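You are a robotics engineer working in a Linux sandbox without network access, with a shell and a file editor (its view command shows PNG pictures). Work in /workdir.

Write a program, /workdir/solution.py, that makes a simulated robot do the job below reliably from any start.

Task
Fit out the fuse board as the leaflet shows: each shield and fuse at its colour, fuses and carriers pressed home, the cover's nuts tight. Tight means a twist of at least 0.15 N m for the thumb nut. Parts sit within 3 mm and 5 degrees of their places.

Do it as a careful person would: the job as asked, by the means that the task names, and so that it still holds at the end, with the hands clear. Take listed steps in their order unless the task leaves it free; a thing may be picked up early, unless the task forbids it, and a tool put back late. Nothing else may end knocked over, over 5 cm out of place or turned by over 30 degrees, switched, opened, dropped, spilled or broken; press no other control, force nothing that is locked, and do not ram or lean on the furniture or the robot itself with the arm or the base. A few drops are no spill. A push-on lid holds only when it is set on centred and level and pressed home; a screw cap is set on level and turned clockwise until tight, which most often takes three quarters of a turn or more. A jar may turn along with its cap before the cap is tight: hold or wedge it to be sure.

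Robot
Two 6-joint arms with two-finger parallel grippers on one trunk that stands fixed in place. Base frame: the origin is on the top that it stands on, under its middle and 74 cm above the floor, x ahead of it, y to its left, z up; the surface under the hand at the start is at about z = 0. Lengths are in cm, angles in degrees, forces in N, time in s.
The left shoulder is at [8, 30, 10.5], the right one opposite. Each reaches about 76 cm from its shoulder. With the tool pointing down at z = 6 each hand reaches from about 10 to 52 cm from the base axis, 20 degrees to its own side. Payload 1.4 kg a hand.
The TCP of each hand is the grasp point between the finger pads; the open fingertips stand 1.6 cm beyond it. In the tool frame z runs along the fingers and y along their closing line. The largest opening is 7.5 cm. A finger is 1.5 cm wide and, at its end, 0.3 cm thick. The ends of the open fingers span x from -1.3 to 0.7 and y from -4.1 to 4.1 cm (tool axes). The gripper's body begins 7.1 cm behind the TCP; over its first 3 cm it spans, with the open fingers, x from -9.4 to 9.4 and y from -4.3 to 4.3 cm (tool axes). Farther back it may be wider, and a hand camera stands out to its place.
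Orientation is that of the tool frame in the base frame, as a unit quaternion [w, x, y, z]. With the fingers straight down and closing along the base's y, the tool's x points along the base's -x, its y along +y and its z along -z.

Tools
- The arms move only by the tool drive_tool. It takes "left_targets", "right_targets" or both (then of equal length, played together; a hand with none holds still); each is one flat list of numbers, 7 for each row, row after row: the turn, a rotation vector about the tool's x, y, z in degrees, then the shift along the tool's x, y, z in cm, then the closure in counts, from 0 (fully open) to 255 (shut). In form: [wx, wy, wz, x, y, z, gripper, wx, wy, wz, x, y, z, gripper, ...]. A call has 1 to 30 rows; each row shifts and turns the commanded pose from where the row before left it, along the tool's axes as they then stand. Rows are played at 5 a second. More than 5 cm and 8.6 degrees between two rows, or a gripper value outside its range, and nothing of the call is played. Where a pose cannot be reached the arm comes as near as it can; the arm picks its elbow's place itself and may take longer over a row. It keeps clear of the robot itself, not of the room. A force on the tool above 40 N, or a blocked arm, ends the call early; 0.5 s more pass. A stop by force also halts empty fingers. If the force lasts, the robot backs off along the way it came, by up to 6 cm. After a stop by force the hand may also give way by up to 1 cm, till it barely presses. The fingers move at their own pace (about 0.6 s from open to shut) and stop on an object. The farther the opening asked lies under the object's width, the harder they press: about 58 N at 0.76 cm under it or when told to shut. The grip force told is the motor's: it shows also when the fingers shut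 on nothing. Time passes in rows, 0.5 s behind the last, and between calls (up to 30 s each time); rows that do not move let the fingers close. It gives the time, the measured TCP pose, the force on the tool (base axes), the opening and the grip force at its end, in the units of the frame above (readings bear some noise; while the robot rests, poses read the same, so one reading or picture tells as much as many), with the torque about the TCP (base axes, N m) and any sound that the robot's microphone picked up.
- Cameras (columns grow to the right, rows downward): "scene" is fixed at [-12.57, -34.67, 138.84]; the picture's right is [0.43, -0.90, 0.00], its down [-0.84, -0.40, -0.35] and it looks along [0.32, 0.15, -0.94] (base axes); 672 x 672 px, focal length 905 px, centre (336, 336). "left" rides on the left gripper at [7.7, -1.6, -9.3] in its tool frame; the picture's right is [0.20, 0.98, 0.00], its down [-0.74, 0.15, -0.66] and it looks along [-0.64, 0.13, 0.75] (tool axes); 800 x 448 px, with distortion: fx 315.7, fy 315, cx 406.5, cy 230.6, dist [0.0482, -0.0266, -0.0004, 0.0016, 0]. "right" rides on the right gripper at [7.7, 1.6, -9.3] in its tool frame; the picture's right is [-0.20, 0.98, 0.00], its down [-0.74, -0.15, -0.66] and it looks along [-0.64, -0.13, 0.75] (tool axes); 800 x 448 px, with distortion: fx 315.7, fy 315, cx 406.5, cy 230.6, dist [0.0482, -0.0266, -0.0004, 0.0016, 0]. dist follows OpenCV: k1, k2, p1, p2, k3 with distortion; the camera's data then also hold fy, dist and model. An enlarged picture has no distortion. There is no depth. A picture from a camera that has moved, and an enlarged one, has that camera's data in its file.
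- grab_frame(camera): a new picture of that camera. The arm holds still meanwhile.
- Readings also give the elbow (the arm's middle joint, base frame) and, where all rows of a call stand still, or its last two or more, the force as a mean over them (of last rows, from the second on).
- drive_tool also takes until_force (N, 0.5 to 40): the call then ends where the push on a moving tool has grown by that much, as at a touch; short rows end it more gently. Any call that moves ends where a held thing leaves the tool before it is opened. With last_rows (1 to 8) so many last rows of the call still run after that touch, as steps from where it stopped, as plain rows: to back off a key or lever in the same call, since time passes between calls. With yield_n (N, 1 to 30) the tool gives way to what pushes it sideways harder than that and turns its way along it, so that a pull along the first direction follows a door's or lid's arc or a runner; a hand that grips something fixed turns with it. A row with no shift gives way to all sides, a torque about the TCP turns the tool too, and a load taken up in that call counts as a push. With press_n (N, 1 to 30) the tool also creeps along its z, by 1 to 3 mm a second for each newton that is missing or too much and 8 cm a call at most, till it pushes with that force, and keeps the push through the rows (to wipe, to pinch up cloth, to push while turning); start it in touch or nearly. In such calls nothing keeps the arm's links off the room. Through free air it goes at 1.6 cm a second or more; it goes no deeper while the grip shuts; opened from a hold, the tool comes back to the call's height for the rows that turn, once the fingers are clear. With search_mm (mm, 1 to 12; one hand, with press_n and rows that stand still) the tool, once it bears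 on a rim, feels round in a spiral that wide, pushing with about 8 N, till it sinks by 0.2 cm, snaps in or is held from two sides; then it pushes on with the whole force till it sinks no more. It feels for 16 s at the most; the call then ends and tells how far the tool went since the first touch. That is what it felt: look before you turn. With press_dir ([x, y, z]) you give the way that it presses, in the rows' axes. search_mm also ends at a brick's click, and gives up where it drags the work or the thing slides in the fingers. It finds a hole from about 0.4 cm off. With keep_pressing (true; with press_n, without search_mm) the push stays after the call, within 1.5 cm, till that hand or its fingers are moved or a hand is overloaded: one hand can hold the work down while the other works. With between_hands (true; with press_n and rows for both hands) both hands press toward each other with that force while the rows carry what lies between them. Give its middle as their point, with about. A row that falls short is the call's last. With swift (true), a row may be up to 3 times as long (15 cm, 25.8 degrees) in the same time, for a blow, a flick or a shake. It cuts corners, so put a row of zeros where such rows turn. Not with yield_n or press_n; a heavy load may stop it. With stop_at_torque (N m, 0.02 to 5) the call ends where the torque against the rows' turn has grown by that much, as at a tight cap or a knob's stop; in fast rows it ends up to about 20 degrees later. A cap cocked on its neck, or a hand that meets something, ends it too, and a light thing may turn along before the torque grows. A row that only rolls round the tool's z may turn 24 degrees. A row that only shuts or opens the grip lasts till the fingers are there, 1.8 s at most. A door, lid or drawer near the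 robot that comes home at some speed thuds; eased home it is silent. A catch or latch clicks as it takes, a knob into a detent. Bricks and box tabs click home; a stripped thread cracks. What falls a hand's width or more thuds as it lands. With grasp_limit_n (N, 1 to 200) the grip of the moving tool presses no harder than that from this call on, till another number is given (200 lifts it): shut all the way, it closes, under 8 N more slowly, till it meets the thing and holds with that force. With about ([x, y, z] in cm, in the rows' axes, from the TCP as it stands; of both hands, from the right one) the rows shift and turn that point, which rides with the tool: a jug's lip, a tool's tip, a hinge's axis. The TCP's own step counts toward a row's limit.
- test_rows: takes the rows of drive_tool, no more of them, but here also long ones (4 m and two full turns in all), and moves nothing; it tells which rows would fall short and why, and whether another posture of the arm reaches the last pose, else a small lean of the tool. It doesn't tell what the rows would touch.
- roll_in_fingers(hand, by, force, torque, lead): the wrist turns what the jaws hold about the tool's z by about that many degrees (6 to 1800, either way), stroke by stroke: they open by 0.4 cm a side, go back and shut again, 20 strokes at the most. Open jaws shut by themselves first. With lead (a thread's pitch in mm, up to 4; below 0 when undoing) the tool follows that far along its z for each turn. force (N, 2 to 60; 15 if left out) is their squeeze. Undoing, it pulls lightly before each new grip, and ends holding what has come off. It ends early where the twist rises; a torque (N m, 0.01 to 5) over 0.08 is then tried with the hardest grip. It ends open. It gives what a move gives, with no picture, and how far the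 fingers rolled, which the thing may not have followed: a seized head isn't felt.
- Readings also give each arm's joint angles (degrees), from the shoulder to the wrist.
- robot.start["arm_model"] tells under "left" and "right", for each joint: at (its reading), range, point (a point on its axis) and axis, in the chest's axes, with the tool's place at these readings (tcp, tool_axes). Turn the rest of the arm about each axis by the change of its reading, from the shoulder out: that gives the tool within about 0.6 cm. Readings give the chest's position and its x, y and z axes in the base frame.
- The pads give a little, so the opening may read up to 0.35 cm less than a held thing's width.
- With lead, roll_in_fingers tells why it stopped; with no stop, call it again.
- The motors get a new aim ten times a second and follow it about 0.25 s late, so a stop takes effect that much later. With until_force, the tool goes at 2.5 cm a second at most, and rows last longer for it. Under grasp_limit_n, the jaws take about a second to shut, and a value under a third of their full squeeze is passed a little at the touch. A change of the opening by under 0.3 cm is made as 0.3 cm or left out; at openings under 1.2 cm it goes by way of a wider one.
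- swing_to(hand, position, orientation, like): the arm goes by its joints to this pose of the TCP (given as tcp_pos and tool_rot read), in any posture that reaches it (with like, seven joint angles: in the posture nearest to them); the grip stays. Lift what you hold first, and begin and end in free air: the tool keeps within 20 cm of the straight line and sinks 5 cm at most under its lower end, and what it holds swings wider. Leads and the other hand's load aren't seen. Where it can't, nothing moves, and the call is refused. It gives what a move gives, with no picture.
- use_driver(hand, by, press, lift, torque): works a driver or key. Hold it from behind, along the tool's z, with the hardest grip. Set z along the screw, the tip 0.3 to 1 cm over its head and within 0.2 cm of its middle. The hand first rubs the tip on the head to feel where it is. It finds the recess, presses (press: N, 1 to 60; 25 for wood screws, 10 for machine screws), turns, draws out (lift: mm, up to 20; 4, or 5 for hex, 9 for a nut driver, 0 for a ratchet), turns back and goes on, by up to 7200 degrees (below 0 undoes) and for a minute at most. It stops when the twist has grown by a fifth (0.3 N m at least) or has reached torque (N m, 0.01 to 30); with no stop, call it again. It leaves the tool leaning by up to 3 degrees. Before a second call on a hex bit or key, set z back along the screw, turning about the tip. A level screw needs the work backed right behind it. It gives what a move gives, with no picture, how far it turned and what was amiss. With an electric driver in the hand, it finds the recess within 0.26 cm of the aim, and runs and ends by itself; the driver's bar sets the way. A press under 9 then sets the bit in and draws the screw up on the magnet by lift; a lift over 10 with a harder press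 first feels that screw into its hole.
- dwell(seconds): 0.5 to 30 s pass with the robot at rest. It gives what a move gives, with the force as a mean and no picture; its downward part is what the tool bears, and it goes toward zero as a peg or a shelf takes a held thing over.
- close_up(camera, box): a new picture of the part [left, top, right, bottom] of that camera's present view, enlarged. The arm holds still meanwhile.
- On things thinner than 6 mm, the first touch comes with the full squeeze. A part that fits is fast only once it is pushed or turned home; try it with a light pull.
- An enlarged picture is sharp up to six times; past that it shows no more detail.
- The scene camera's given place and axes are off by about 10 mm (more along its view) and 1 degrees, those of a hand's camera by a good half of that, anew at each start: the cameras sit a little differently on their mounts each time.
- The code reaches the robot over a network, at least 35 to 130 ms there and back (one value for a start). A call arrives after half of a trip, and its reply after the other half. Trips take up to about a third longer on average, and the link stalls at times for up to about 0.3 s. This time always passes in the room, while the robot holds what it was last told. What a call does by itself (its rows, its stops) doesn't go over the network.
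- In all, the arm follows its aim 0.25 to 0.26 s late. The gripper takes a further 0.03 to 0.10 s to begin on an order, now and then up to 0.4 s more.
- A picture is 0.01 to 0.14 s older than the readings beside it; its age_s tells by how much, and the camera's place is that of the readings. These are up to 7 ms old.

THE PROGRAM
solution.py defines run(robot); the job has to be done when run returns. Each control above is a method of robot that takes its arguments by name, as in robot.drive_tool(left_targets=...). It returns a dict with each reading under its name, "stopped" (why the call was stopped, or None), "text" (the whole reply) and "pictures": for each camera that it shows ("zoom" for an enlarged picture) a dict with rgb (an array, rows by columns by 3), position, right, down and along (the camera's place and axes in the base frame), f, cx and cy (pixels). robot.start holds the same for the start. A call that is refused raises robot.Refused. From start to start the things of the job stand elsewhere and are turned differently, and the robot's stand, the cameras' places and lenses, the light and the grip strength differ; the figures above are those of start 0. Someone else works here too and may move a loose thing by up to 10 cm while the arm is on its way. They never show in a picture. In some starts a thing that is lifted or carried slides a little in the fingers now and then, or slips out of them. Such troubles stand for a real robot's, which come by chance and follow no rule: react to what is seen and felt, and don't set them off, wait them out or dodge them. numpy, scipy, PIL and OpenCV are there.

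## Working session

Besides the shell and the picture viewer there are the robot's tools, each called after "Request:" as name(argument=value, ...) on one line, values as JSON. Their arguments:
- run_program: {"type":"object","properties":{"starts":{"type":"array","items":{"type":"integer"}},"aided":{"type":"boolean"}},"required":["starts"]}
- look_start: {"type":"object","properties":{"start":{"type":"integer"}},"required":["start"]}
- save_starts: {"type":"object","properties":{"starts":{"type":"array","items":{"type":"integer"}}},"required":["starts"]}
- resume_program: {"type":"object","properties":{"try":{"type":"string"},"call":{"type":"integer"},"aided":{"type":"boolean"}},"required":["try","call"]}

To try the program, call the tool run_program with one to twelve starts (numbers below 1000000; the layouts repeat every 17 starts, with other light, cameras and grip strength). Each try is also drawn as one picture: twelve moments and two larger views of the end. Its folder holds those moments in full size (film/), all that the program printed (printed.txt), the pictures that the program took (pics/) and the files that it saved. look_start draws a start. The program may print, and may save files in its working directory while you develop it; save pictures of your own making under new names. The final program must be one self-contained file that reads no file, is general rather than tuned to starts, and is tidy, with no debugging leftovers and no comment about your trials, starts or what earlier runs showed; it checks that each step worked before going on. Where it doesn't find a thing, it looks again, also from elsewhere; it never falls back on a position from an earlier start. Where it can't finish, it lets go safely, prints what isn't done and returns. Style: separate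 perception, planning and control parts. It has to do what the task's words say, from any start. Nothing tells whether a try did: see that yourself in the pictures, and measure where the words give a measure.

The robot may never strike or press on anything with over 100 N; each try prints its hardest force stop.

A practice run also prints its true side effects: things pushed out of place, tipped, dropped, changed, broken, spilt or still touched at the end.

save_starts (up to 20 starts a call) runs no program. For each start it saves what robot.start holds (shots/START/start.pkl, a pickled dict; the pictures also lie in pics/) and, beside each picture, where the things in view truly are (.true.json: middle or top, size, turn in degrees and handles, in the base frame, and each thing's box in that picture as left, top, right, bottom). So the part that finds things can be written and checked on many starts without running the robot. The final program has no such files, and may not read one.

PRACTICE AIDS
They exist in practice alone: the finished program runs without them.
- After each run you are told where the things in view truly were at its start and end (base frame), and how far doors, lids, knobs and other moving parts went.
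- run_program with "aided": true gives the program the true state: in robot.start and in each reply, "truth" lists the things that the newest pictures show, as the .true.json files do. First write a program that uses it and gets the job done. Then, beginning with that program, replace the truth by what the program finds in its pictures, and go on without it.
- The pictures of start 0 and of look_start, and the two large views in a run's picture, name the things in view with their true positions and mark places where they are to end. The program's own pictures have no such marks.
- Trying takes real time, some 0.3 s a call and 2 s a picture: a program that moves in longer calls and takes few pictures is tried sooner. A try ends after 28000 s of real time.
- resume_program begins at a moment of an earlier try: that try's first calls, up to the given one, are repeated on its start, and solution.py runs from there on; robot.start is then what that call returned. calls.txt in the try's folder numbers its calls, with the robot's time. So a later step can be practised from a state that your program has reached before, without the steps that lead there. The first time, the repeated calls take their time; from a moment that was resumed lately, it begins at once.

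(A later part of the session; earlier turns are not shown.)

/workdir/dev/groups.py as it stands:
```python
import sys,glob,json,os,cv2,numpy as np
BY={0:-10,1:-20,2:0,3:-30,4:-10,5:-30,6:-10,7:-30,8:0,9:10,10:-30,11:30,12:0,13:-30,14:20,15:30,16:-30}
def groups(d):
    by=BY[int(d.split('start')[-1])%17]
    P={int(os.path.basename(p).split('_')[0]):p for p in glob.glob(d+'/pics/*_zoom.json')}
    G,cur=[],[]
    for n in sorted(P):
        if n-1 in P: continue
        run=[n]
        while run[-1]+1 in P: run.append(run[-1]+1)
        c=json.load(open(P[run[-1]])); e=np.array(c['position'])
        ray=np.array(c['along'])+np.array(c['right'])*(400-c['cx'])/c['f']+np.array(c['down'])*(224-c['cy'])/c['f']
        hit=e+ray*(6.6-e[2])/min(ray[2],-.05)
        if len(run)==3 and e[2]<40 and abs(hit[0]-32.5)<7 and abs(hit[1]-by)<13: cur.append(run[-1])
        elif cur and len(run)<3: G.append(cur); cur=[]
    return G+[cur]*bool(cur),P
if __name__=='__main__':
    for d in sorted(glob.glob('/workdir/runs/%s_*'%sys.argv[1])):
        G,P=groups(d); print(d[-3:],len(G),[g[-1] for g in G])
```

```bash
cd /workdir && cat src/40_planning.py
```

```text
# ======================================================================================
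# Planning
# ======================================================================================

# A place on the board: the thing's pose when it is home, and how far above that it is lined up.
Seat = namedtuple("Seat", "name kind home entry")
# The tool's pose in the thing's frame, the width between the pads, and how far askew the fingers come at it.
Grip = namedtuple("Grip", "pose width skew cost")
# An arm takes a thing with a grip and opening, and sets it down at a pose.
Move = namedtuple("Move", "arm grip opening goal cost")

TUCKED = np.array([0, -7.6, 89.4, 78.1, 90, 0])
PARKED = np.array([-80, -1.5, 97.5, 79, 90, 0])
TRAVEL_HEIGHT = 6.5
TRAVEL_ROOM = 1.8
LOOK_HEIGHT = 6.5
READY = 2.2
DIRECT_LIMIT = 9.0
FITTING_LEAN = {"shield": 30, "fuse": 10, "carrier": 25, "cover": 45, "nut": 0}
# Degrees of lean and cm toward the arm's foot, for each cm upward, with which a hand may back off from a pose.
RETREATS = ((0, 0), (0, 0.4), (1, 0), (1, 0.4), (2, 0), (2, 0.4), (1, 0.9), (2, 0.9), (3, 0.9), (2, 1.5))
NEVER = math.inf


def swung(angle):
    """The parked posture, swung about the arm's foot; 0 is straight ahead and more is inward."""
    return np.r_[angle, PARKED[1:]]


def tucked(posture):
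    """The posture with the hand high and near, at the same bearing and roll."""
    return np.r_[posture[0], TUCKED[1:5], posture[5]]


def lookout(arm, azimuth, radius, yaw):
    """A posture high over the table from which the hand's camera looks outward, turned by yaw."""
    place = arm.kin.foot + turn(Z * azimuth) @ X * radius + Z * 17
    return arm.kin.solve(frame(place, tool_turn(azimuth + yaw, -6)))


def seats():
    """The places on the board, in the order in which the leaflet fills them."""
    shields, fuses, carriers = [], [], []
    for slot, (shield, fuse) in enumerate(zip(SHIELDS, FUSES)):
        x = slot_x(slot)
        shields.append(Seat(shield.name, shield, frame((x, 0, BOARD_TOP + shield.height)), 3.8))
        fuses.append(Seat(fuse.name, fuse, frame((x, 0, CLIP_FLOOR + fuse.height)), mouth(fuse) + 1.0))
        carriers.append(Seat(fuse.colour + " carrier", CARRIER, frame((x, 0, CARRIER_LEVEL)), 3.3))
    studs = (("left", -STUD_X), ("right", STUD_X))
    nuts = [Seat(side + " nut", NUT, frame((x, 0, NUT_LEVEL)), 1.9) for side, x in studs]
    return shields + fuses + carriers + [Seat("cover", COVER, frame((0, 0, COVER_LEVEL)), 5.4)] + nuts


def holds(kind):
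    """Ways to take a thing: yaw of the closing line, width, the fingertips' level, and whether it suits the board."""
    across, along, height = kind.half
    if kind is NUT:
        return [(yaw, 2 * across, -0.5, True) for yaw in range(0, 180, 20)]
    if kind is COVER:
        return [(0, 1.1, 1.2, False), (90, 4.93, 1.2, True)]
    if kind.family == "fuse":
        over_tabs = [(0, 2 * along, 0.25, False)] if height > 0.5 else []
        return [(0, 2 * along, -0.05, True), (90, 2 * across, max(0.02 - height, -0.35), False)] + over_tabs
    level = 0.1 if kind is CARRIER else -0.35
    return [(0, 2 * along, level, True), (90, 2 * across, level, False)]


def grip_pose(kind, rotation, level):
    """The tool's pose in a thing's frame at which the fingertips reach down to a level."""
    if kind.family == "fuse" and by_the_ends(rotation):    # its axis lies between the pads, toward their lower corners
        return frame(-rotation @ (np.clip(-rotation[2, 0], -0.4, 0.4), 0, FINGERTIP + level), rotation)
    lowest = (grid((-0.65, 0.71), [0], [FINGERTIP]) @ rotation.T)[:, 2].min()
    contact = 0 if kind.family == "fuse" else min(level + 0.6, (level + kind.half[2]) / 2)
    return frame(Z * contact + rotation[:, 2] * (level - lowest - contact) / rotation[2, 2], rotation)


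@lru_cache(None)
def grips(kind, fitting):
    """Grips to fit a thing with, or merely to fetch it."""
    found, fuse = [], kind.family == "fuse"
    for yaw, width, level, suits in (hold for hold in holds(kind) if hold[3] or not fitting):
        waist = fuse and yaw == 90
        steepest = FITTING_LEAN[kind.family] if fitting else 85 if waist else 45
        rolls = (0, -12, 12, -24, 24) if waist else [0]
        skews = [0] if fitting or kind is NUT else (0, -10, 10, -20, 20)
        for flip, pitch, roll in itertools.product((0, 180), range(-steepest, steepest + 1, 5), rolls):
            pose = grip_pose(kind, tool_turn(yaw + flip, 0, roll) @ turn(Y * pitch), level)
            cost = 0.08 * abs(roll) + 0.5 * (not suits)
            found += [Grip(pose, width, skew, cost + 0.07 * abs(skew)) for skew in skews]
            if fuse and suits and not fitting and pitch == 0:    # with the fingers' front edges, beside something
                found.append(Grip(stepped(pose, (-0.55, 0, 0.1, 0, 0, 0)), width, 0, 1.0))
            if yaw == 90 and not suits and roll == 0 and abs(pitch) < 30:    # toward one end, beside something
                found += [Grip(shifted(pose, way * 0.5 * kind.half[1]), width, 0, 2.0) for way in (-Y, Y)]
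    return found


def toppled_grips(thing):
    """Grips that lean so far over a toppled thing that the hand can turn it back by a quarter, or merely move it."""
    kind, rotation, found = thing.kind, thing.pose[:3, :3], []
    closings = {yaw: (turn(Z * yaw) @ Y, width) for yaw, width, _, _ in holds(kind)}
    for closing, width in [*closings.values(), (Z, 2 * kind.height)]:
        if abs(rotation[2] @ closing) < 0.1:
            for flip, pitch in itertools.product((-90, 90), range(-45, 46, 5)):
                tool = rotation.T @ tool_turn(bearing(rotation @ closing) + flip, pitch)
                gain = slope(thing.pose) - (180 - slope(tool))
                place = Z * (0.2 if kind is NUT else 0) + tool[:, 2] * (0.45 - FINGERTIP)
                found.append(Grip(frame(place, tool), width, 0, 0.2 * (45 - gain) if gain > 29 else DIRECT_LIMIT))
    return found


def stances(thing, grip):
    """Poses on the table in which a held thing may be let go, the most nearly upright first."""
    if thing.toppled:
        axis, still = unit(np.cross(Z, grip[:3, 2])), 90 * round(slope(thing.pose) / 90) - 90
        rotations = [turn(axis * (still + angle)) for angle in (0, 5, 10, 15, 20, 25)] + [thing.pose[:3, :3]]
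    else:
        tilt = Rotation.align_vectors(-Z, grip[:3, 2])[0].as_rotvec(degrees=True)
        rotations = [turn(tilt * share) for share in (0, 0.25, 0.5, 0.75, 1)]
    return [frame(Z * thing.kind.rise(rotation), rotation) for rotation in rotations]


def lean_cost(pose, most=50):
    lean = 180 - slope(pose)
    return 0.02 * lean + 0.0008 * lean ** 2 if lean < min(most, 50) else NEVER


def taking_pose(pose, grip):
    return stepped(pose, (0, 0, 0, 0, 0, grip.skew)) @ grip.pose


def nut_grip(place, yaw):
    """The tool's pose that has a nut at a place deep between the fingertips."""
    rotation = tool_turn(yaw)
    return frame(place + rotation @ (0.15, 0, 0.45 - FINGERTIP), rotation)


def by_the_ends(grip):
    return abs(grip[1, 1]) > 0.7


def squared(kind, hold):
    """A thing's pose in the tool frame, once the flat pads have turned it square to them."""
    rotation = hold[:3, :3]
    if kind is NUT:
        axis = rotation[:, 2]
        square = unit(axis * (1, 0, 1))
    else:
        axis = rotation[:, np.abs(rotation[1]).argmax()]
        square = Y * np.sign(axis[1])
    return frame(hold[:3, 3], Rotation.align_vectors(square, axis)[0].as_matrix() @ rotation)


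def levelled(kind, grip):
    """The tool's pose in a thing's frame; a round fuse's frame is rolled so that the tool stands over it."""
    if kind.family != "fuse":
        return grip
    if by_the_ends(grip):
        roll = math.degrees(math.atan2(grip[0, 2], -grip[2, 2]))
    else:
        roll = math.degrees(math.atan(grip[2, 1] / grip[0, 1]))
    return frame(rotation=turn(Y * roll)) @ grip


def turnings(kind, pose):
    """The poses in which a thing looks the same as in the given one."""
    return [stepped(pose, (0, 0, 0, 0, 0, yaw)) for yaw in range(0, 360, 10 if kind is NUT else 180)]


@lru_cache(None)
def skin(kind):
    """Points on a thing's outside."""
    points = grid(*(np.linspace(-half, half, 2 + int(half / 0.5)) for half in kind.half))
    return points[(np.abs(points) > kind.half - 1e-6).any(1)]


class Planner:
    """Chooses arms, grips, places to set things down and ways through the air."""

    def __init__(self, world, arms):
        self.world, self.arms = world, arms
        self.avoided = []

    def hard_bodies(self):
        stands = [body for arm in self.arms for body in (arm.kin.plate(inset=1.5), arm.kin.column())]
        return self.world.fixtures() + POLE + stands

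    def soft_bodies(self, but=None):
        """The foot plates and the loose things but one; the rest in detail if that one lies or leans on it."""
        bodies = [arm.kin.plate() for arm in self.arms]
        for thing in self.world.known():
            if thing.kind is REST and but is not None and clearance(but.place[None], thing.bodies()) < 2:
                bodies += REST.shape.bodies(thing.pose)
                for place in carry(thing.pose, CRADLES):
                    inside = but.kind.family == "fuse" and norm((place - but.place)[:2]) < 0.6
                    pose = but.pose if inside else frame(place, thing.pose[:3, :3])
                    bodies += [solid.at(pose) for solid in cradle(*but.kind.half[:2] if inside else (0.68, 1.4))]
            elif thing is not but:
                bodies += thing.bodies()
        return bodies

    @staticmethod
    def reach_cost(arm, *poses):
        cost, joints = 0, None
        for pose in poses:
            joints = arm.kin.solve(pose, joints)
            margin = arm.kin.margin(joints)
            if margin < 4:
                return NEVER
            cost = max(cost, 0.012 * max(0, 16 - margin) ** 2)
        return cost

    @staticmethod
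    def room_cost(arm, pose, openings, hard, soft):
        """How awkward it is for the hand to come down to a pose, and to be there at some openings."""
        fingers = carry(pose, np.vstack([finger_points(round(opening, 1)) for opening in openings]))
        body, fingers = carry(pose, arm.body), np.vstack([fingers, fingers[::3] + Z * 0.8, fingers[1::3] + Z * 1.8])
        room = min(body[:, 2].min() - 0.6, clearance(body, hard + soft) - 0.4, clearance(fingers, hard))
        if room < 0.15:
            return NEVER
        gap = clearance(fingers, soft, 1.0)
        return 2 * max(0, 1.2 - room) + 8 * max(0, 0.5 - gap) + 20 * max(0, -gap)

    def robot_near(self, points, distance):
        return [body for body in POLE + [arm.kin.column() for arm in self.arms]
                if clearance(points, [body], distance + 1) < distance]

    def avoid(self, arm, pose, angle):
        """Rules out the tool's poses that are within an angle of one that didn't work."""
        self.avoided.append((arm, pose, angle))

    def permitted(self, arm, pose):
        """Whether the hand may come down to a pose, with some room to spare, for all that the robot is near."""
        if any(arm is other and close(pose, failed, 0.12 * angle, angle) for other, failed, angle in self.avoided):
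            return False
        above, near = self.backed_off(arm, pose, LOOK_HEIGHT), self.robot_near(carry(pose, arm.points()), 8)
        if above is None or not near:
            return above is not None
        if not all(other.parked for other in self.arms if other is not arm):
            return False
        closer = [shifted(pose, unit((body.middle - pose[:3, 3]) * (1, 1, 0)) * 0.5 - Z * 0.3) for body in near]
        path = [above] + [arm.kin.solve(each) for each in [raised(pose, READY)] + closer]
        if all(posture is not None for posture in path) and arm.may_go(path):
            return True
        self.avoid(arm, pose, 7)
        return False

    def takes(self, arm, thing, grip, hard, soft):
        """The cost of taking a thing with a grip, and the opening to come at it with."""
        pose = taking_pose(thing.pose, grip)
        cost = self.reach_cost(arm, pose, raised(pose, READY))
        if cost == NEVER:
            return NEVER, WIDEST
        needed = grip.width / math.cos(math.radians(grip.skew)) + 0.03 * abs(grip.skew)
        options = [(min(needed + play, WIDEST), extra) for play, extra in ((1.6, 0), (1.0, 0.4), (0.6, 1.2))]
        return min((cost + extra + self.room_cost(arm, pose, (opening, grip.width), hard, soft + hard), opening)
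                   for opening, extra in options)

    def seating(self, arm, seat, grip, width, hard):
        """The cost of bringing a thing home that is held with the tool at grip, and its pose there."""
        options = []
        if seat.kind.family in ("shield", "fuse", "carrier") and not by_the_ends(grip):
            return NEVER, None
        for home in turnings(seat.kind, self.world.board @ seat.home):
            pose = home @ levelled(seat.kind, grip)
            strokes = [stepped(pose, (0, 0, 0, 0, 0, yaw)) for yaw in (-25, 25) if seat.kind is NUT]
            cost = lean_cost(pose, FITTING_LEAN[seat.kind.family] + 12)
            cost += self.reach_cost(arm, pose, raised(pose, seat.entry + 0.3), *strokes)
            if cost < NEVER and seat.kind.family not in ("fuse", "nut"):
                cost += 0.3 * self.room_cost(arm, raised(pose, 0.8), [width + 0.6], hard, [])
            options.append((cost, home))
        return min(options, key=lambda option: option[0])

    def moves(self, thing, seat, limit):
        """Moves that take a thing straight to a seat or, without one, merely take it; the cheapest first."""
        hard, soft, waiting = self.hard_bodies(), self.soft_bodies(thing), []
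        choice = toppled_grips(thing) if thing.toppled else grips(thing.kind, bool(seat))
        ranked = [(grip.cost + lean_cost(thing.pose @ grip.pose), grip) for grip in choice]
        for least, grip in sorted((pair for pair in ranked if pair[0] < limit), key=lambda pair: pair[0]):
            while waiting and waiting[0].cost <= least:
                yield waiting.pop(0)
            for arm in (arm for arm in self.arms if norm(thing.place - arm.kin.foot) < 70):
                cost, opening = self.takes(arm, thing, grip, hard, soft)
                wanted = seat and least + cost < limit
                onward, home = self.seating(arm, seat, grip.pose, grip.width, hard) if wanted else (0, None)
                move = Move(arm, grip, opening, home, least + cost + onward)
                if move.cost < limit:
                    bisect.insort(waiting, move, key=lambda each: each.cost)
        yield from waiting

    def choose(self, things, seat):
        """The thing to take next, and how: straight to its seat if that can be done, else to lay it elsewhere."""
        for goal, limit in ([(seat, DIRECT_LIMIT)] if seat else []) + [(None, 30)]:
            best = None
            for thing in (thing for thing in things if goal is None or thing.ready):
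                doubt = 12 * max(0, 0.8 - thing.score)
                for move in self.moves(thing, goal, limit - doubt):
                    if self.permitted(move.arm, taking_pose(thing.pose, move.grip)):
                        best, limit = (thing, move), move.cost + doubt
                        break
            if best:
                return best
        self.avoided.clear()
        for thing in things:
            thing.score = min(thing.score, 0.2)
        raise Setback("no hand can take the %s" % things[0].kind.name)

    def still_good(self, thing, move):
        """Whether a move is about as good as it was, now that more is known."""
        cost = self.takes(move.arm, thing, move.grip, self.hard_bodies(), self.soft_bodies(thing))[0]
        pose = taking_pose(thing.pose, move.grip)
        return cost + lean_cost(pose) < min(move.cost, 4) + 1 and self.permitted(move.arm, pose)

    def free_spots(self, thing):
        """Bare places on the table, the roomiest and handiest first."""
        bodies = self.hard_bodies() + self.soft_bodies()
        span = [other.place[1] for other in self.world.things if other.score > 0] + [-30, 30]
        spots = grid(np.arange(12, 47, 2.0), np.arange(min(span), max(span), 2.0), [0.4])
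        room = np.min([body.depths(spots) for body in bodies], axis=0) - thing.kind.half[:2].max()
        robot = np.min([body.depths(spots) for body in self.robot_near(spots, 99)], axis=0)
        costs = 0.25 * np.maximum(0, 4 - room) ** 2 + 0.08 * np.maximum(0, 14 - robot) ** 2
        return spots[room > 0.8], costs[room > 0.8]

    def setting_down(self, arm, seat):
        """The best pose in which to lay the held thing on the table, as nearly upright as the hand can set it."""
        grip = levelled(arm.held.kind, inverse(arm.hold))
        for stance in stances(arm.held, grip):
            if lean_cost(stance @ grip) < NEVER and carry(stance @ grip, arm.body)[:, 2].min() > 1.3:
                pose = self.laying(arm, stance, grip, seat)
                if pose is not None:
                    return pose
        self.avoided.clear()
        raise Setback("there is no place to lay the %s" % arm.held.kind.name)

    def laying(self, arm, stance, grip, seat):
        """The pose, if any, at the bare place from which the held thing can best be taken on to its seat."""
        thing = arm.held
        spots, costs = self.free_spots(thing)
        placer = min(self.arms, key=lambda each: norm(carry(self.world.board, seat.home[:3, 3]) - each.kin.foot))
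        for each in (arm, placer):
            costs = costs + 0.012 * (np.linalg.norm(spots - each.kin.foot, axis=1) - 28) ** 2
        hard, soft, chosen = self.hard_bodies(), self.soft_bodies(thing), []
        least, best, any_pose = NEVER, None, None
        for spot, spot_cost in sorted(zip(spots, costs), key=lambda pair: pair[1]):
            if spot_cost > least - 1.5 or len(chosen) > (30 if best is None else 5):
                break
            if all(norm(spot - other) > 3.5 for other in chosen):
                chosen.append(spot)
                options = []
                for yaw in range(0, 360, 20):
                    pose = upright((*spot[:2], 0), yaw) @ stance
                    cost = spot_cost + self.reach_cost(arm, pose @ grip, raised(pose @ grip, 3))
                    if cost < least:
                        options.append((cost + self.room_cost(arm, pose @ grip, [arm.opening + 0.8], hard, soft), pose))
                for cost, pose in sorted(options, key=lambda option: option[0]):
                    if cost < least and self.permitted(arm, pose @ grip):
                        any_pose = pose if any_pose is None else any_pose
                        laid = thing.moved_to(settled(thing.kind, pose))
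                        limit = min(DIRECT_LIMIT, least - cost)
                        onward = next(self.moves(laid, seat if laid.ready else None, limit), None)
                        if onward:
                            least, best = cost + onward.cost, pose
        return any_pose if best is None else best

    def pressing(self, arm, top, yaw):
        """The tool's pose with the shut fingertips on a point, turned and leaning as far as studs and reach make it."""
        aside = np.cross(Z, unit((arm.kin.foot - top) * (1, 1, 0)))
        for lean in (0, 7, 14, 21):
            rotations = [turn(aside * lean) @ tool_turn(yaw + angle) for angle in (0, 15, -15, 30, -30)]
            poses = [frame(top + rotation @ Z * -FINGERTIP, rotation) for rotation in rotations]
            poses = [pose for pose in poses if self.reach_cost(arm, pose, raised(pose, 1.5)) < NEVER]
            if poses:
                upper, fixtures = finger_points(0.0)[finger_points(0.0)[:, 2] < 0], self.world.fixtures()
                return max(poses, key=lambda pose: clearance(carry(raised(pose, -0.5), upper), fixtures, 0.55))
        raise Setback("the %s arm can't press there" % arm.side)

    @staticmethod
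    def stroke(arm, nut):
        """The tool's poses at both ends of the longest handy clockwise turn of a nut from where the hand is."""
        yaw, room = bearing(arm.tool[:3, 1]) - 90, []
        for way in (1, -1):
            margins = (arm.kin.margin(arm.kin.solve(nut_grip(nut, yaw + way * angle))) for angle in range(5, 125, 5))
            room.append(5 * len(list(itertools.takewhile(lambda margin: margin > 4, margins))))
        back = min(room[0], max(60, 120 - room[1]))
        return nut_grip(nut, yaw + back), nut_grip(nut, yaw - min(room[1], 120 - back))

    @staticmethod
    def backed_off(arm, pose, distance):
        """The posture that is a distance above a pose, and farther in or out where the arm needs that."""
        inward = (arm.kin.foot - pose[:3, 3]) * (1, 1, 0)
        pose = shifted(pose, -unit(inward) * distance * 0.3 * (norm(inward) < 18))
        inward = unit(inward)
        for lean, back in RETREATS:
            rotation = turn(np.cross(Z, inward) * lean * distance) @ pose[:3, :3]
            posture = arm.kin.solve(frame(pose[:3, 3] + (Z + inward * back) * distance, rotation))
            if arm.kin.margin(posture) > 4:
                return posture
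        return None

    def ways_out(self, arm, posture):
        """Ever longer lists of postures that lead from a posture up into free air."""
        ways, pose = [[posture]], arm.kin.pose(posture)
        for distance in (2.5, 6, 11):
            higher = self.backed_off(arm, pose, distance)
            if higher is not None:
                ways.append(ways[-1] + [higher])
        return ways + [ways[-1] + [tucked(posture)]]

    def route(self, arm, goal):
        """Postures that lead to a goal; if there is no other way, the hand first backs out as it came."""
        for lead in self.ways_out(arm, arm.posture)[:-1][:3]:
            onward = self.clear_way(arm, lead[-1], goal)
            if onward:
                return lead[1:] + onward
        raise Setback("no clear way for the %s arm" % arm.side)

    def clear_way(self, arm, start, goal):
        """Postures, if any, that lead to a goal, well clear of everything except where they begin and end."""
        points, bodies = arm.points(), self.hard_bodies() + self.soft_bodies()
        bodies += [body for other in self.arms if other is not arm for body in other.bodies()]

        def measure(posture):
            pose = arm.kin.pose(posture)
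            placed = carry(pose, points)
            return pose[:3, 3], placed[:, 2].min(), clearance(placed, bodies)

        ends = [measure(start), measure(goal)]

        @lru_cache(None)
        def shortfall(first, second):
            worst = 0
            for posture in np.linspace(first, second, 2 + int(np.abs(np.subtract(first, second)).max() / 2.5)):
                place, height, room = measure(posture)
                away = [(norm(place - end), end_height, end_room) for end, end_height, end_room in ends]
                worst = max(worst, min([TRAVEL_HEIGHT] + [low - 0.3 + 0.45 * way for way, low, _ in away]) - height,
                            min([TRAVEL_ROOM] + [tight - 0.35 + 0.12 * way for way, _, tight in away]) - room)
                if worst > 0.8:
                    break
            return worst

        paths = [out + back[::-1] for out in self.ways_out(arm, start) for back in self.ways_out(arm, goal)]
        for allowed in (0, 0.2, 0.4, 0.8):
            for path in sorted(paths, key=len):
                if all(shortfall(tuple(first), tuple(second)) <= allowed for first, second in zip(path, path[1:])):
                    return path[1:]
        return None
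```

```bash
cd /workdir && cat src/38_scout.py src/36_world.py
```

```text
KNOWN = spread_of(0.15, 0.15, 0.15, 0.6, 0.6, 0.6)
IN_HAND = spread_of(0.4, 0.4, 0.4, 6, 6, 6)
LEVEL = spread_of(0.4, 0.4, 0.4, 0.02, 0.02, 5)
SQUARE = spread_of(0.4, 0.4, 0.4, 0.02, 0.02, 0.02)
# Angles by which a thing may have turned between the pads, and how much better its fit has to be to believe that.
SWIVELS = (([0], 0.08), ((-16, -8, 8, 16), 0.1), ((-45, -35, -25, 25, 35, 45), 0.2))


def zoom_for(arm, place, size):
    """The enlargement at which something size cm across fills most of the hand camera's picture."""
    return float(np.clip(1.1 * norm(place - (arm.tool @ arm.mount)[:3, 3]) / size, 1, 4.5))


class Scout:
    """Takes the pictures, and keeps the world and the calibration in line with them."""

    def __init__(self, robot, world, arms):
        self.robot, self.world, self.arms = robot, world, arms
        self.scene_pose = camera_pose(robot.start["pictures"]["scene"])

    def overview(self):
        """A sharp picture from the scene camera."""
        whole = self.robot.grab_frame(camera="scene")["pictures"]["scene"]
        part = whole["rgb"].shape[0] // 3
        view = stitch(whole, [[self.robot.close_up(camera="scene", box=[x, y, x + part, y + part])["pictures"]["zoom"]
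                               for x in range(0, 3 * part, part)] for y in range(0, 3 * part, part)])
        view.pose = self.scene_pose
        view.blocks = MAST + [body for arm in self.arms for body in [arm.kin.plate(), arm.kin.column()] + arm.bodies()]
        return view

    def align(self, views, seen):
        """Corrects the scene camera's pose by the board, which its views show at seen."""
        board = self.world.board
        found = fit(views, BOARD.shape, board, camera_doubt(self.scene_pose, board, 1.5), 0.3, start=seen)
        self.scene_pose = board @ inverse(found.pose) @ self.scene_pose
        for view in views:
            view.pose = self.scene_pose

    def fingers(self, arm):
        """Measures how the hand's camera sits, by the fingers at three openings."""
        shots = []
        for width, zoom in ((WIDEST, 1.0), (4.5, 1.6), (2.0, 2.5)):
            arm.open_to(width)
            shots.append((arm.look(zoom, carry(arm.tool, -Z)), round(arm.opening, 2)))
        mount, score = find_mount(shots, arm.nominal_mount)
        if score > 0.6:
            arm.mount = mount
        return score > 0.6

    @staticmethod
    def learn(arm, views, found, height=None):
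        """Lets the calibration learn from a fit, and gives the fit's pose as it then stands."""
        relative = inverse(views[0].pose) @ found.pose
        arm.learn(views, found, height)
        return views[0].pose @ relative

    def board(self, arm, spot=None, doubt=1.0, enough=0.5, blocks=()):
        """The board's pose as the arm sees it from where it is, the sharpest round a spot on the board."""
        guess = self.world.board
        views = [arm.look(zoom_for(arm, guess[:3, 3], 26), guess[:3, 3])]
        if spot is not None:
            place = carry(guess, spot)
            views.append(arm.look(zoom_for(arm, place, 9), place))
        found = find_board(views, guess, doubt, self.world.fitted_bodies() + arm.load() + list(blocks))
        if found.score < enough:
            raise Setback("the board doesn't show where it should")
        seen = self.learn(arm, views, found)
        trust = KNOWN @ np.linalg.inv(KNOWN + 4 * found.spread)    # what the views leave open stays as it is known
        return stepped(self.world.board, trust @ step_between(self.world.board, seen))

    def thing(self, arm, thing, radius, anew=False):
        """Measures a loose thing within radius of its place, anew if it may lie otherwise. Tells if it is there."""
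        kind, search, bearer = thing.kind, SEARCHES[thing.kind.family], self.world.bearer(thing)
        if bearer:
            self.thing(arm, bearer, radius)
        view = arm.look(zoom_for(arm, thing.place, 2 * (kind.half.max() + radius)), thing.place)
        fuse, level, grain = kind.family == "fuse", thing.place[2] - kind.rise(thing.pose), min(search.grain, 0.12)
        blocks = self.world.shapes(thing) if fuse and slope(thing.pose) > kind.flat else self.world.fixtures()
        if thing.toppled:
            found = locate([view], kind.toppled_shape, [thing.pose], radius, ANY_TURN, blocks, 1, grain)
            found = vetted(view, kind, found, blocks)
        else:
            poses = [stepped(thing.pose, (0, 0, 0, 0, 0, yaw)) for yaw in ((0,) if kind is NUT else (0, -6, 6))]
            found = spot_kind(view, kind, poses, radius, blocks, 3, grain)
        if found.score < 0.8:
            spread = ANY_SLOPE if fuse else ROUGHLY_FLAT
            others = [fit([view], kind.shape, thing.pose, spread, reach, blocks) for reach in (0.15, 0.4)]
            others = [vetted(view, kind, other, blocks) for other in others]
            others += [identify(view, kind, found.pose[:3, 3], thing.place[2] - kind.height, blocks)] if fuse else []
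            found = best_of([found] + others)
        upset = kind in self.world.upset
        if anew and kind.falls and (upset and not thing.toppled or (upset or kind is CARRIER) and found.score < 0.8):
            found = best_of([found, identify(view, kind, thing.place, level, blocks, upset=True)])
        if found.score < search.enough + 0.04:
            return False
        flat = slope(straightened(kind, found.pose)) < kind.flat
        if flat and fuse:
            lying = upright(found.pose[:3, 3], bearing(found.pose[:3, 1]) - 90)
            found = fit([view], kind.shape, lying, LEVEL, 0.1, blocks)
        elif flat and abs(found.pose[2, 3] - kind.height) < 0.9:
            found = found._replace(pose=self.learn(arm, [view], found, kind.height))
        doubt = kind.depth_doubt + 0.3 * fuse + 0.8 * toppled(kind, found.pose)
        thing.take(self.world.grounded(kind, found, view, doubt))
        return True

    def beside_board(self, arm, thing):
        """Looks at the board if a thing lies so near it that the room between them matters."""
        if clearance(thing.place[None], BOARD.shape.bodies(self.world.board), 20) < thing.kind.half.max() + 2:
            with contextlib.suppress(Setback):
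                self.board(arm, carry(inverse(self.world.board), thing.place), enough=0.7)

    def surroundings(self, arm, place, radius):
        """Looks for loose things within radius of a place."""
        view = arm.look(zoom_for(arm, place, 1.6 * radius), place)
        view.blocks += arm.load(margin=0.8)
        self.world.observe(view, place, radius)

    def board_top(self, arm):
        """Looks for loose things that lie on the board."""
        with contextlib.suppress(Setback):
            self.board(arm)
        for cover in self.world.loose(COVER):
            if cover.score <= 0.2:
                view = arm.look(1.0)
                found = spot_fallen_cover(view, cover.pose, self.world.fixtures())
                if found.score * ramp(view.share(COVER.shape, found.pose, self.world.fixtures()), 0.2, 0.5) > 0.55:
                    return cover.take(found)
        for place in carry(self.world.board, [(x, 0, BOARD_TOP) for x in (-5, 5)]):
            view = arm.look(zoom_for(arm, place, 15), place)
            for level in (BOARD_TOP, 6.6, 8.8):
                self.world.observe(view, place, 8, level)

    def everything(self, arm):
        """Looks for loose things in all that the hand's camera shows, quarter by quarter."""
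        for across, down in itertools.product((-0.6, 0.6), (-0.35, 0.35)):
            view = arm.look(1.7, carry(arm.tool @ arm.mount, np.array([across, down, 1]) * 20))
            self.world.observe(view, view.eye, 40)

    def held(self, arm):
        """Measures how the thing in the hand sits, also where it has slid. Tells whether it is still held."""
        kind, tool = arm.held.kind, arm.tool
        hold = arm.hold if arm.askew else squared(kind, arm.hold)
        if not 0.55 * arm.width < arm.opening < arm.width + 0.8:
            return False
        guess, ends = tool @ hold, kind.family == "fuse"
        if arm.held.toppled or ends and not by_the_ends(hold):    # the fingers hide it
            return True
        view = arm.look(zoom_for(arm, guess[:3, 3], 2 * kind.half.max() + 1.5), guess[:3, 3])
        spread = SQUARE if ends or kind is NUT else IN_HAND
        found = best_of(fit([view], kind.shape, pose, spread, reach)
                        for pose in (guess, tool @ arm.hold)[:1 if ends else 2] for reach in (0.12, 0.3))
        for angles, margin in SWIVELS[:1 if ends else None]:
            if found.score < 0.78:
                poses = [tool @ frame(hold[:3, 3], turn(Y * angle) @ hold[:3, :3]) for angle in angles]
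                other = locate([view], kind.shape, poses, 1.6, spread, (), len(poses), 0.08, tool[:3, 1])
                shown, usual = (len(view.contour(kind.shape, pose).index) for pose in (other.pose, guess))
                if other.score * ramp(shown, 0, 0.75 * usual + 1) > max(found.score, 0.5) + margin:
                    found = other
        if found.score > 0.5:
            across = unit(np.cross(guess[:3, 3] - view.eye, tool[:3, 1]))
            if arm.droop is None or abs(across @ (found.pose[:3, 3] - guess[:3, 3])) < 0.2:
                arm.droop = np.clip(found.pose[2, 3] - guess[2, 3], -kind.depth_doubt, kind.depth_doubt)
            arm.hold = inverse(tool) @ found.pose
            self.deepen(arm, arm.droop)
        return True

    @staticmethod
    def deepen(arm, drop):
        """Takes the held thing to hang lower than it seemed, on the same line of sight."""
        pose = arm.tool @ arm.hold
        sight = pose[:3, 3] - (arm.tool @ arm.mount)[:3, 3]
        arm.hold = inverse(arm.tool) @ shifted(pose, sight * drop / max(-sight[2], 3))

    def seated(self, arm, thing, home):
        """How a thing that was let go at its home is shifted and turned from there; None if it doesn't show."""
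        kind = thing.kind
        try:
            board = self.board(arm, home[:3, 3], blocks=[solid.at(self.world.board @ home) for solid in kind.solids])
        except Setback:
            return None
        home = board @ (upright(home[:3, 3], 0) if kind.family == "fuse" else home)
        view = arm.look(zoom_for(arm, home[:3, 3], 2 * kind.half.max() + 2.5), home[:3, 3])
        sight = np.abs(carry(inverse(home), view.eye)[:2])
        turns = (8, 0.02, 4) if kind.family == "fuse" else (2, 2, 2)
        spread = spread_of(*np.where(sight == sight.max(), 0.005, 0.3), 0.3, *turns)
        blocks = self.world.fixtures() if kind.family in ("shield", "carrier") else []
        poses = [raised(home, height) for height in (0, 0.35, 0.7)]
        if kind.family == "fuse":    # it may also lie too far along, or with one end up
            poses += [stepped(home, (0, 0, 0.35, tilt, 0, 0)) for tilt in (-24, -12, 12, 24)]
            poses = [shifted(pose, home[:3, 1] * along) for along in (0, -0.3, 0.3) for pose in poses]
        found = best_of(fit([view], kind.shape, pose, spread, 0.15, blocks) for pose in poses)
        if found.score < 0.5 or kind.family == "fuse" and not stands_out(view, kind, found):
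            return None
        thing.take(found)
        return step_between(home, found.pose)

def straightened(kind, pose):
    """A pose with the turn that the thing's symmetry leaves free chosen so that its z points up."""
    place, rotation = pose[:3, 3], pose[:3, :3]
    if kind.family == "fuse":
        across = unit(np.cross(rotation[:, 1], Z))
        return frame(place, np.column_stack([across, rotation[:, 1], np.cross(across, rotation[:, 1])]))
    if kind.family == "shield" and rotation[2, 2] < 0:
        return stepped(pose, (0, 0, 0, 0, 180, 0))
    if kind is NUT and abs(rotation[2, 2]) < 0.6:    # on its edge
        across = unit(np.cross(rotation[:, 2], Z))
        return frame(place, np.column_stack([np.cross(across, rotation[:, 2]), across, rotation[:, 2]]))
    return pose


def slope(pose):
    return math.degrees(math.acos(np.clip(pose[2, 2], -1, 1)))


def toppled(kind, pose):
    return bool(kind.falls) and slope(pose) > 55


def settled(kind, pose):
    """The pose on the table that a tilted thing comes to rest in."""
    if not toppled(kind, pose):
        return upright((*pose[:2, 3], kind.height), bearing(pose[:3, 0]))
    plumb = pose[:3, np.abs(pose[2, :3]).argmax()]
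    rotation = Rotation.align_vectors(Z * np.sign(plumb[2]), plumb)[0].as_matrix() @ pose[:3, :3]
    return frame((*pose[:2, 3], kind.rise(rotation)), rotation)


class Thing:
    """A loose thing. Its score tells how well its place is borne out; at 0 it has to be found again."""

    def __init__(self, kind, found):
        self.kind, self.home, self.held = kind, None, False
        self.pose, self.score = straightened(kind, found.pose), found.score

    def take(self, found):
        """Takes a new pose; of those that look the same, the one that is turned least from the last."""
        pose = straightened(self.kind, found.pose)
        yaw = bearing(self.pose[:3, 0] @ pose[:3, :3])
        yaw = yaw if self.kind is NUT else 180 * round(yaw / 180)
        self.pose, self.score = straightened(self.kind, stepped(pose, (0, 0, 0, 0, 0, yaw))), found.score

    @property
    def place(self):
        return self.pose[:3, 3]

    @property
    def on_table(self):
        return slope(self.pose) < self.kind.flat and self.place[2] < self.kind.height + 0.3

    @property
    def toppled(self):
        return toppled(self.kind, self.pose)

    @property
    def ready(self):
        """Whether it lies so that it can be taken straight to its seat."""
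        return self.on_table if self.kind.family == "fuse" else not self.toppled

    def bodies(self):
        return [solid.at(self.pose) for solid in self.kind.solids]

    def moved_to(self, pose):
        return Thing(self.kind, Fit(pose, None, 1.0))


class World:
    """What is known about the board, the leaflet and the loose things."""

    def __init__(self, calibration):
        self.calibration, self.leaflet, self.things = calibration, None, []
        self.filled, self.misses = {}, []
        self.upset = set()    # kinds with which something has gone wrong, so that they may have toppled

    @property
    def board(self):
        return self.calibration.board

    def loose(self, kind=None):
        return [thing for thing in self.things if thing.home is None and not thing.held and kind in (None, thing.kind)]

    def fitted(self):
        return [thing for thing in self.things if thing.home is not None]

    def fit_in(self, thing, seat, home):
        thing.home, thing.score, self.filled[seat.name] = home, 1.0, thing

    def miss(self, thing):
        """Notes that a close look didn't show a thing where it was taken to be."""
        thing.score = 0
        self.misses.append((thing.kind, thing.place.copy()))

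    def false_alarm(self, kind, found):
        """Whether a fit hangs in the air, or is where close looks have shown nothing."""
        spot, most = found.pose[:3, 3], kind.half.max() + 2.5
        afloat = spot[2] > most and clearance(spot[None], self.shapes(), most + 1) > most
        return afloat or sum(other is kind and norm(place - spot) < 3 for other, place in self.misses) > 1

    def missing(self, kind):
        return kind.count - sum(thing.kind is kind and thing.score > 0 for thing in self.things)

    def fitted_bodies(self, board=None):
        board = self.board if board is None else board
        return [solid.at(board @ thing.home) for thing in self.fitted() for solid in thing.kind.solids]

    def fixtures(self):
        """The bodies that stay where they are."""
        bodies = BOARD.shape.bodies(self.board) + self.fitted_bodies()
        return bodies + (LEAFLET.shape.bodies(self.leaflet) if self.leaflet is not None else [])

    def known(self, kind=None):
        return [thing for thing in self.loose(kind) if thing.score > 0]

    def burden(self, thing):
        """A fuse that lies on top of a thing, or None."""
        for other in self.known():
            if other.kind.family == "fuse" and thing.kind.family != "fuse" and other.place[2] > thing.place[2]:
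                if (np.abs(carry(inverse(thing.pose), other.place)[:2]) < thing.kind.half[:2] + 0.2).all():
                    return other
        return None

    def bearer(self, thing):
        """The loose thing that a fuse lies on or leans on, or None."""
        others = [other for other in self.known() if other.kind.family != "fuse" and thing.kind.family == "fuse"]
        return next((other for other in others if not thing.on_table
                     and clearance(thing.place[None], other.bodies()) < thing.kind.height + 1), None)

    def shapes(self, but=None):
        """The bodies of the fixtures and of the larger loose things."""
        return self.fixtures() + [body for thing in self.known() if thing is not but and thing.kind.family != "fuse"
                                  for body in thing.kind.shape.bodies(thing.pose)]

    def beds(self, kind):
        """The places on which a fuse may lie in the rest's cradles, and on or in the board's clips."""
        cradles = [(*place[:2], CRADLE_FLOOR) for rest in self.known(REST) for place in carry(rest.pose, CRADLES)]
        clips = grid([slot_x(slot) for slot in range(4)], [0], [CLIP_FLOOR, CLIP_FLOOR + mouth(kind)])
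        return np.array([*cradles, *carry(self.board, clips)])

    def grounded(self, kind, found, view, doubt):
        """A fit, moved along its line of sight to where something bears it, if that is within doubt."""
        pose = straightened(kind, found.pose)
        if slope(pose) < kind.flat or toppled(kind, pose):
            pose = frame(pose[:3, 3], settled(kind, pose)[:3, :3])
        height, pixel = kind.rise(pose), view.pixels(pose[:3, 3])
        options = [frame(view.ground(pixel, height), pose[:3, :3])]
        if kind.family == "fuse" and slope(pose) < kind.flat:
            bodies, axis = self.shapes(), np.outer(np.linspace(-1, 1, 9), Y * kind.half[1])
            for body in bodies:
                on_top = frame(view.ground(pixel, body.corners[:, 2].max() + height), pose[:3, :3])
                options += [on_top] * bool(clearance(carry(on_top, axis - Z * height), [body]) < 0.3)
            beds = [(bed, frame(view.ground(pixel, bed[2] + height), pose[:3, :3])) for bed in self.beds(kind)]
            bedded = [each for bed, each in beds if norm((bed - each[:3, 3])[:2]) < 0.5]
            options = bedded or [each for each in options if clearance(carry(each, axis), bodies) > 0] or options
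        elif kind.family == "fuse" and pose[2, 3] > height + doubt:    # it leans, with its lower end on something
            bodies, end = self.shapes(), np.array([(0, -np.sign(pose[2, 1]) * kind.half[1], -kind.height)])
            sunk = [frame(view.ground(pixel, pose[2, 3] - drop), pose[:3, :3]) for drop in np.arange(-0.2, doubt, 0.1)]
            options += [each for each in sunk if clearance(carry(each, end), bodies) < 0.05][:1]
        nearest = min(options, key=lambda each: abs(each[2, 3] - pose[2, 3] - 0.25 * kind.depth_doubt))
        return found._replace(pose=nearest if abs(nearest[2, 3] - pose[2, 3]) < doubt else pose)

    def observe(self, view, around=None, radius=None, level=0):
        """Finds the loose things at about a level in a view, or within radius of a place, and updates their poses."""
        plan, blocks, taken = Plan(view, level + PLAN_HEIGHT, around, radius, self.board), self.fixtures(), {}
        for kind in LOOSE[bool(level):]:
            if self.loose(kind) or self.missing(kind):
                same = taken.setdefault(kind.colour, [])
                alike = [thing.kind.hull.at(thing.pose) for thing in self.known()
                         if thing.score > 0.2 and thing.kind.colour in ALIKE.get(kind.colour, ())]
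                expected = [thing.place for thing in self.known(kind) if plan.should_show(thing, blocks)]
                fits = detect(plan, kind, blocks, same + alike, expected, kind in self.upset)
                fits = [found for found in fits if not self.false_alarm(kind, found)]
                doubt = 0.4 + 0.035 * view.eye[2]
                self.merge(kind, [self.grounded(kind, found, view, doubt) for found in fits], plan, blocks)
                same += [kind.hull.at(found.pose) for found in fits]

    def merge(self, kind, fits, plan, blocks):
        known = self.loose(kind)
        while known and fits:
            thing, index = min(itertools.product(known, range(len(fits))),
                               key=lambda pair: norm(pair[0].place - fits[pair[1]].pose[:3, 3]))
            if norm(thing.place - fits[index].pose[:3, 3]) > 4.5:
                break
            found = fits.pop(index)
            known_better = thing.toppled and thing.score > 0.8 and norm(thing.place - found.pose[:3, 3]) < 1
            doubt = 0.15 if abs(thing.place[2] - found.pose[2, 3]) < 1.5 else -0.02
            if found.score > thing.score - doubt and not known_better:
                thing.take(found)
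            known.remove(thing)
        for thing in known:
            if plan.should_show(thing, blocks):
                thing.score = min(thing.score, 0.2)
        for found in fits:
            weakest = min(known, key=lambda thing: thing.score, default=None)
            if sum(thing.kind is kind for thing in self.things) < kind.count:
                self.things.append(Thing(kind, found))
            elif weakest is not None and (weakest.score < found.score - 0.1 or kind.count == 1 and found.score > 0.85):
                weakest.take(found)
                known.remove(weakest)
```

```bash
cd /workdir && python3 - <<'E'
L=[l.split() for l in open('runs/081_start185/calls.txt')]
import itertools
out=[]
for k,g in itertools.groupby(L,key=lambda l:l[3]):
    g=list(g)
    if int(g[0][0])>1100 and int(g[0][0])<1620: out.append('%s%s@%s%s'%(k[0],g[0][0],int(float(g[0][1])),'x%d'%len(g) if len(g)>1 else ''))
print(' '.join(out))
E
python3 dev/groups.py 081; cat dev/e_run.py; ls dev
```

```text
d1101@1195x3 c1104@1197x3 d1107@1198x34 c1141@1242x3 s1144@1244 d1145@1245x3 c1148@1251x4 d1152@1254x2 c1154@1255 d1155@1256x7 c1162@1263 s1163@1264 d1164@1268 c1165@1268x3 d1168@1270x3 c1171@1272x3 d1174@1274x23 c1197@1298x3 s1200@1300 d1201@1304x2 c1203@1306x2 d1205@1308 c1206@1308 d1207@1309x7 c1214@1316 s1215@1318 d1216@1319x3 c1219@1324x3 d1222@1325x3 c1225@1327x3 d1228@1328x15 s1243@1345 d1244@1346x3 s1247@1350 d1248@1351x2 c1250@1352x3 s1253@1353 d1254@1355 c1255@1355x3 s1258@1356 d1259@1359 c1260@1359x3 s1263@1360 d1264@1362 c1265@1362x3 d1268@1364 s1269@1365 d1270@1372x2 c1272@1373x2 d1274@1376 c1275@1376 d1276@1377x2 c1278@1378x4 s1282@1382 d1283@1388x4 c1287@1392x2 d1289@1395x2 c1291@1396 d1292@1397x7 c1299@1404 s1300@1405 d1301@1409x2 c1303@1411x3 d1306@1412 c1307@1413x3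 d1310@1414x12 c1322@1425x3 d1325@1427 c1326@1427x3 d1329@1428x38 s1367@1518 d1368@1519x2 c1370@1520x3 s1373@1521 d1374@1523 c1375@1523x3 s1378@1524 d1379@1527 c1380@1527x3 s1383@1528 d1384@1530 c1385@1530x3 d1388@1532 s1389@1533 d1390@1536x2 c1392@1537x3 s1395@1539 d1396@1540 c1397@1540x3 s1400@1541 d1401@1544 c1402@1544x3 s1405@1546 d1406@1547 c1407@1547x3 d1410@1549x2 c1412@1551x4 d1416@1552 s1417@1553 d1418@1555 c1419@1556x3 s1422@1560 d1423@1563 t1424@1563x2 s1426@1566 d1427@1569x2 c1429@1573x2 d1431@1575 s1432@1578 d1433@1580 c1434@1580x3 s1437@1585 d1438@1588 t1439@1588x3 s1442@1592 d1443@1595x2 c1445@1596x4 d1449@1598x2 s1451@1603 d1452@1606 g1453@1606 c1454@1606x9 s1463@1608 d1464@1610x2 c1466@1611x2 s1468@1613 d1469@1615x2 c1471@1616x2 d1473@1618 c1474@1619 d1475@1620x7 t1482@1627x6 s1488@1630 d1489@1631x6 c1495@1641 d1496@1643x10 s1506@1655 d1507@1656x4 t1511@1663x2 s1513@1664 d1514@1669x4 c1518@1673x2 t1520@1673 s1521@1674 d1522@1676x3 c1525@1678x2 t1527@1678 d1528@1680 c1529@1680 d1530@1681x7 t1537@1689 s1538@1692 d1539@1693x4 c1543@1700 d1544@1702x9 s1553@1715 d1554@1717x3 c1557@1719x2 d1559@1722 c1560@1722 d1561@1723x5 c1566@1728 s1567@1729 d1568@1731x5 c1573@1738x3 d1576@1740x3 c1579@1742x3 d1582@1743x11 s1593@1754 d1594@1755x4 c1598@1759x3 d1601@1761x3 c1604@1763x3 d1607@1764x13
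184 14 [171, 234, 306, 461, 549, 698, 779, 868, 929, 1019, 1087, 1206, 1487, 1698]
185 17 [123, 185, 280, 367, 500, 585, 664, 729, 808, 877, 941, 1207, 1332, 1489, 1504, 1775, 2025]
186 15 [174, 283, 361, 566, 671, 750, 841, 931, 999, 1066, 1132, 1220, 1338, 1496, 1753]
187 14 [171, 231, 288, 363, 458, 549, 678, 836, 904, 967, 1030, 1096, 1368, 1593]
188 14 [128, 194, 310, 393, 473, 559, 678, 763, 827, 893, 960, 1019, 1269, 1515]
189 15 [125, 172, 234, 290, 330, 379, 560, 702, 844, 906, 975, 1045, 1145, 1404, 1706]
190 14 [127, 177, 285, 353, 448, 534, 661, 743, 821, 888, 950, 1205, 1452, 1659]
__pycache__
ba.pkl
ba.py
ba2.pkl
base.py
boardfit.py
caps.py
caps2.py
chk.py
clipfit.py
data.py
e_1.py
e_10.py
e_11.py
e_2.py
e_20.py
e_21.py
e_22.py
e_23.py
e_3.py
e_4.py
e_5.py
e_6.py
e_7.py
e_8.py
e_9.py
e_drop.py
e_fault.py
e_full.py
e_res.py
e_survey.py
ed.py
edge0.py
fingerfit.py
fingerfit2.py
fl.py
fm.py
fm2.py
fm3.py
fusefits.pkl
groups.py
harness.py
hollow_t.py
kcal.py
kcal2.py
kin0.py
kobs.pkl
lagdata.py
lageval.py
partfit.py
r_cover.py
r_fuse.py
r_gamma.py
r_look.py
r_nut.py
r_parts.py
r_rest.py
r_rest2.py
refine.py
res.json
rough.py
sol.py
sol_old.py
t1.py
t2.py
t3.py
t40.py
t41.py
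t42.py
t43.py
t44.py
t45.py
t46.py
t47.py
t48.py
t49.py
t50.py
t51.py
t52.py
t_b2.py
t_b3.py
t_b4.py
t_board.py
t_body.py
t_clip.py
t_e.py
t_fstat.py
t_guard.py
t_h.py
t_leaf.py
t_nut.py
t_p2.py
t_pale.py
t_parts.py
t_parts2.py
t_plan.py
t_pole.py
t_route.py
t_s.py
t_s2.py
t_world.py
topple_t.py
ws.pycat: dev/e_run.py: No such file or directory
```

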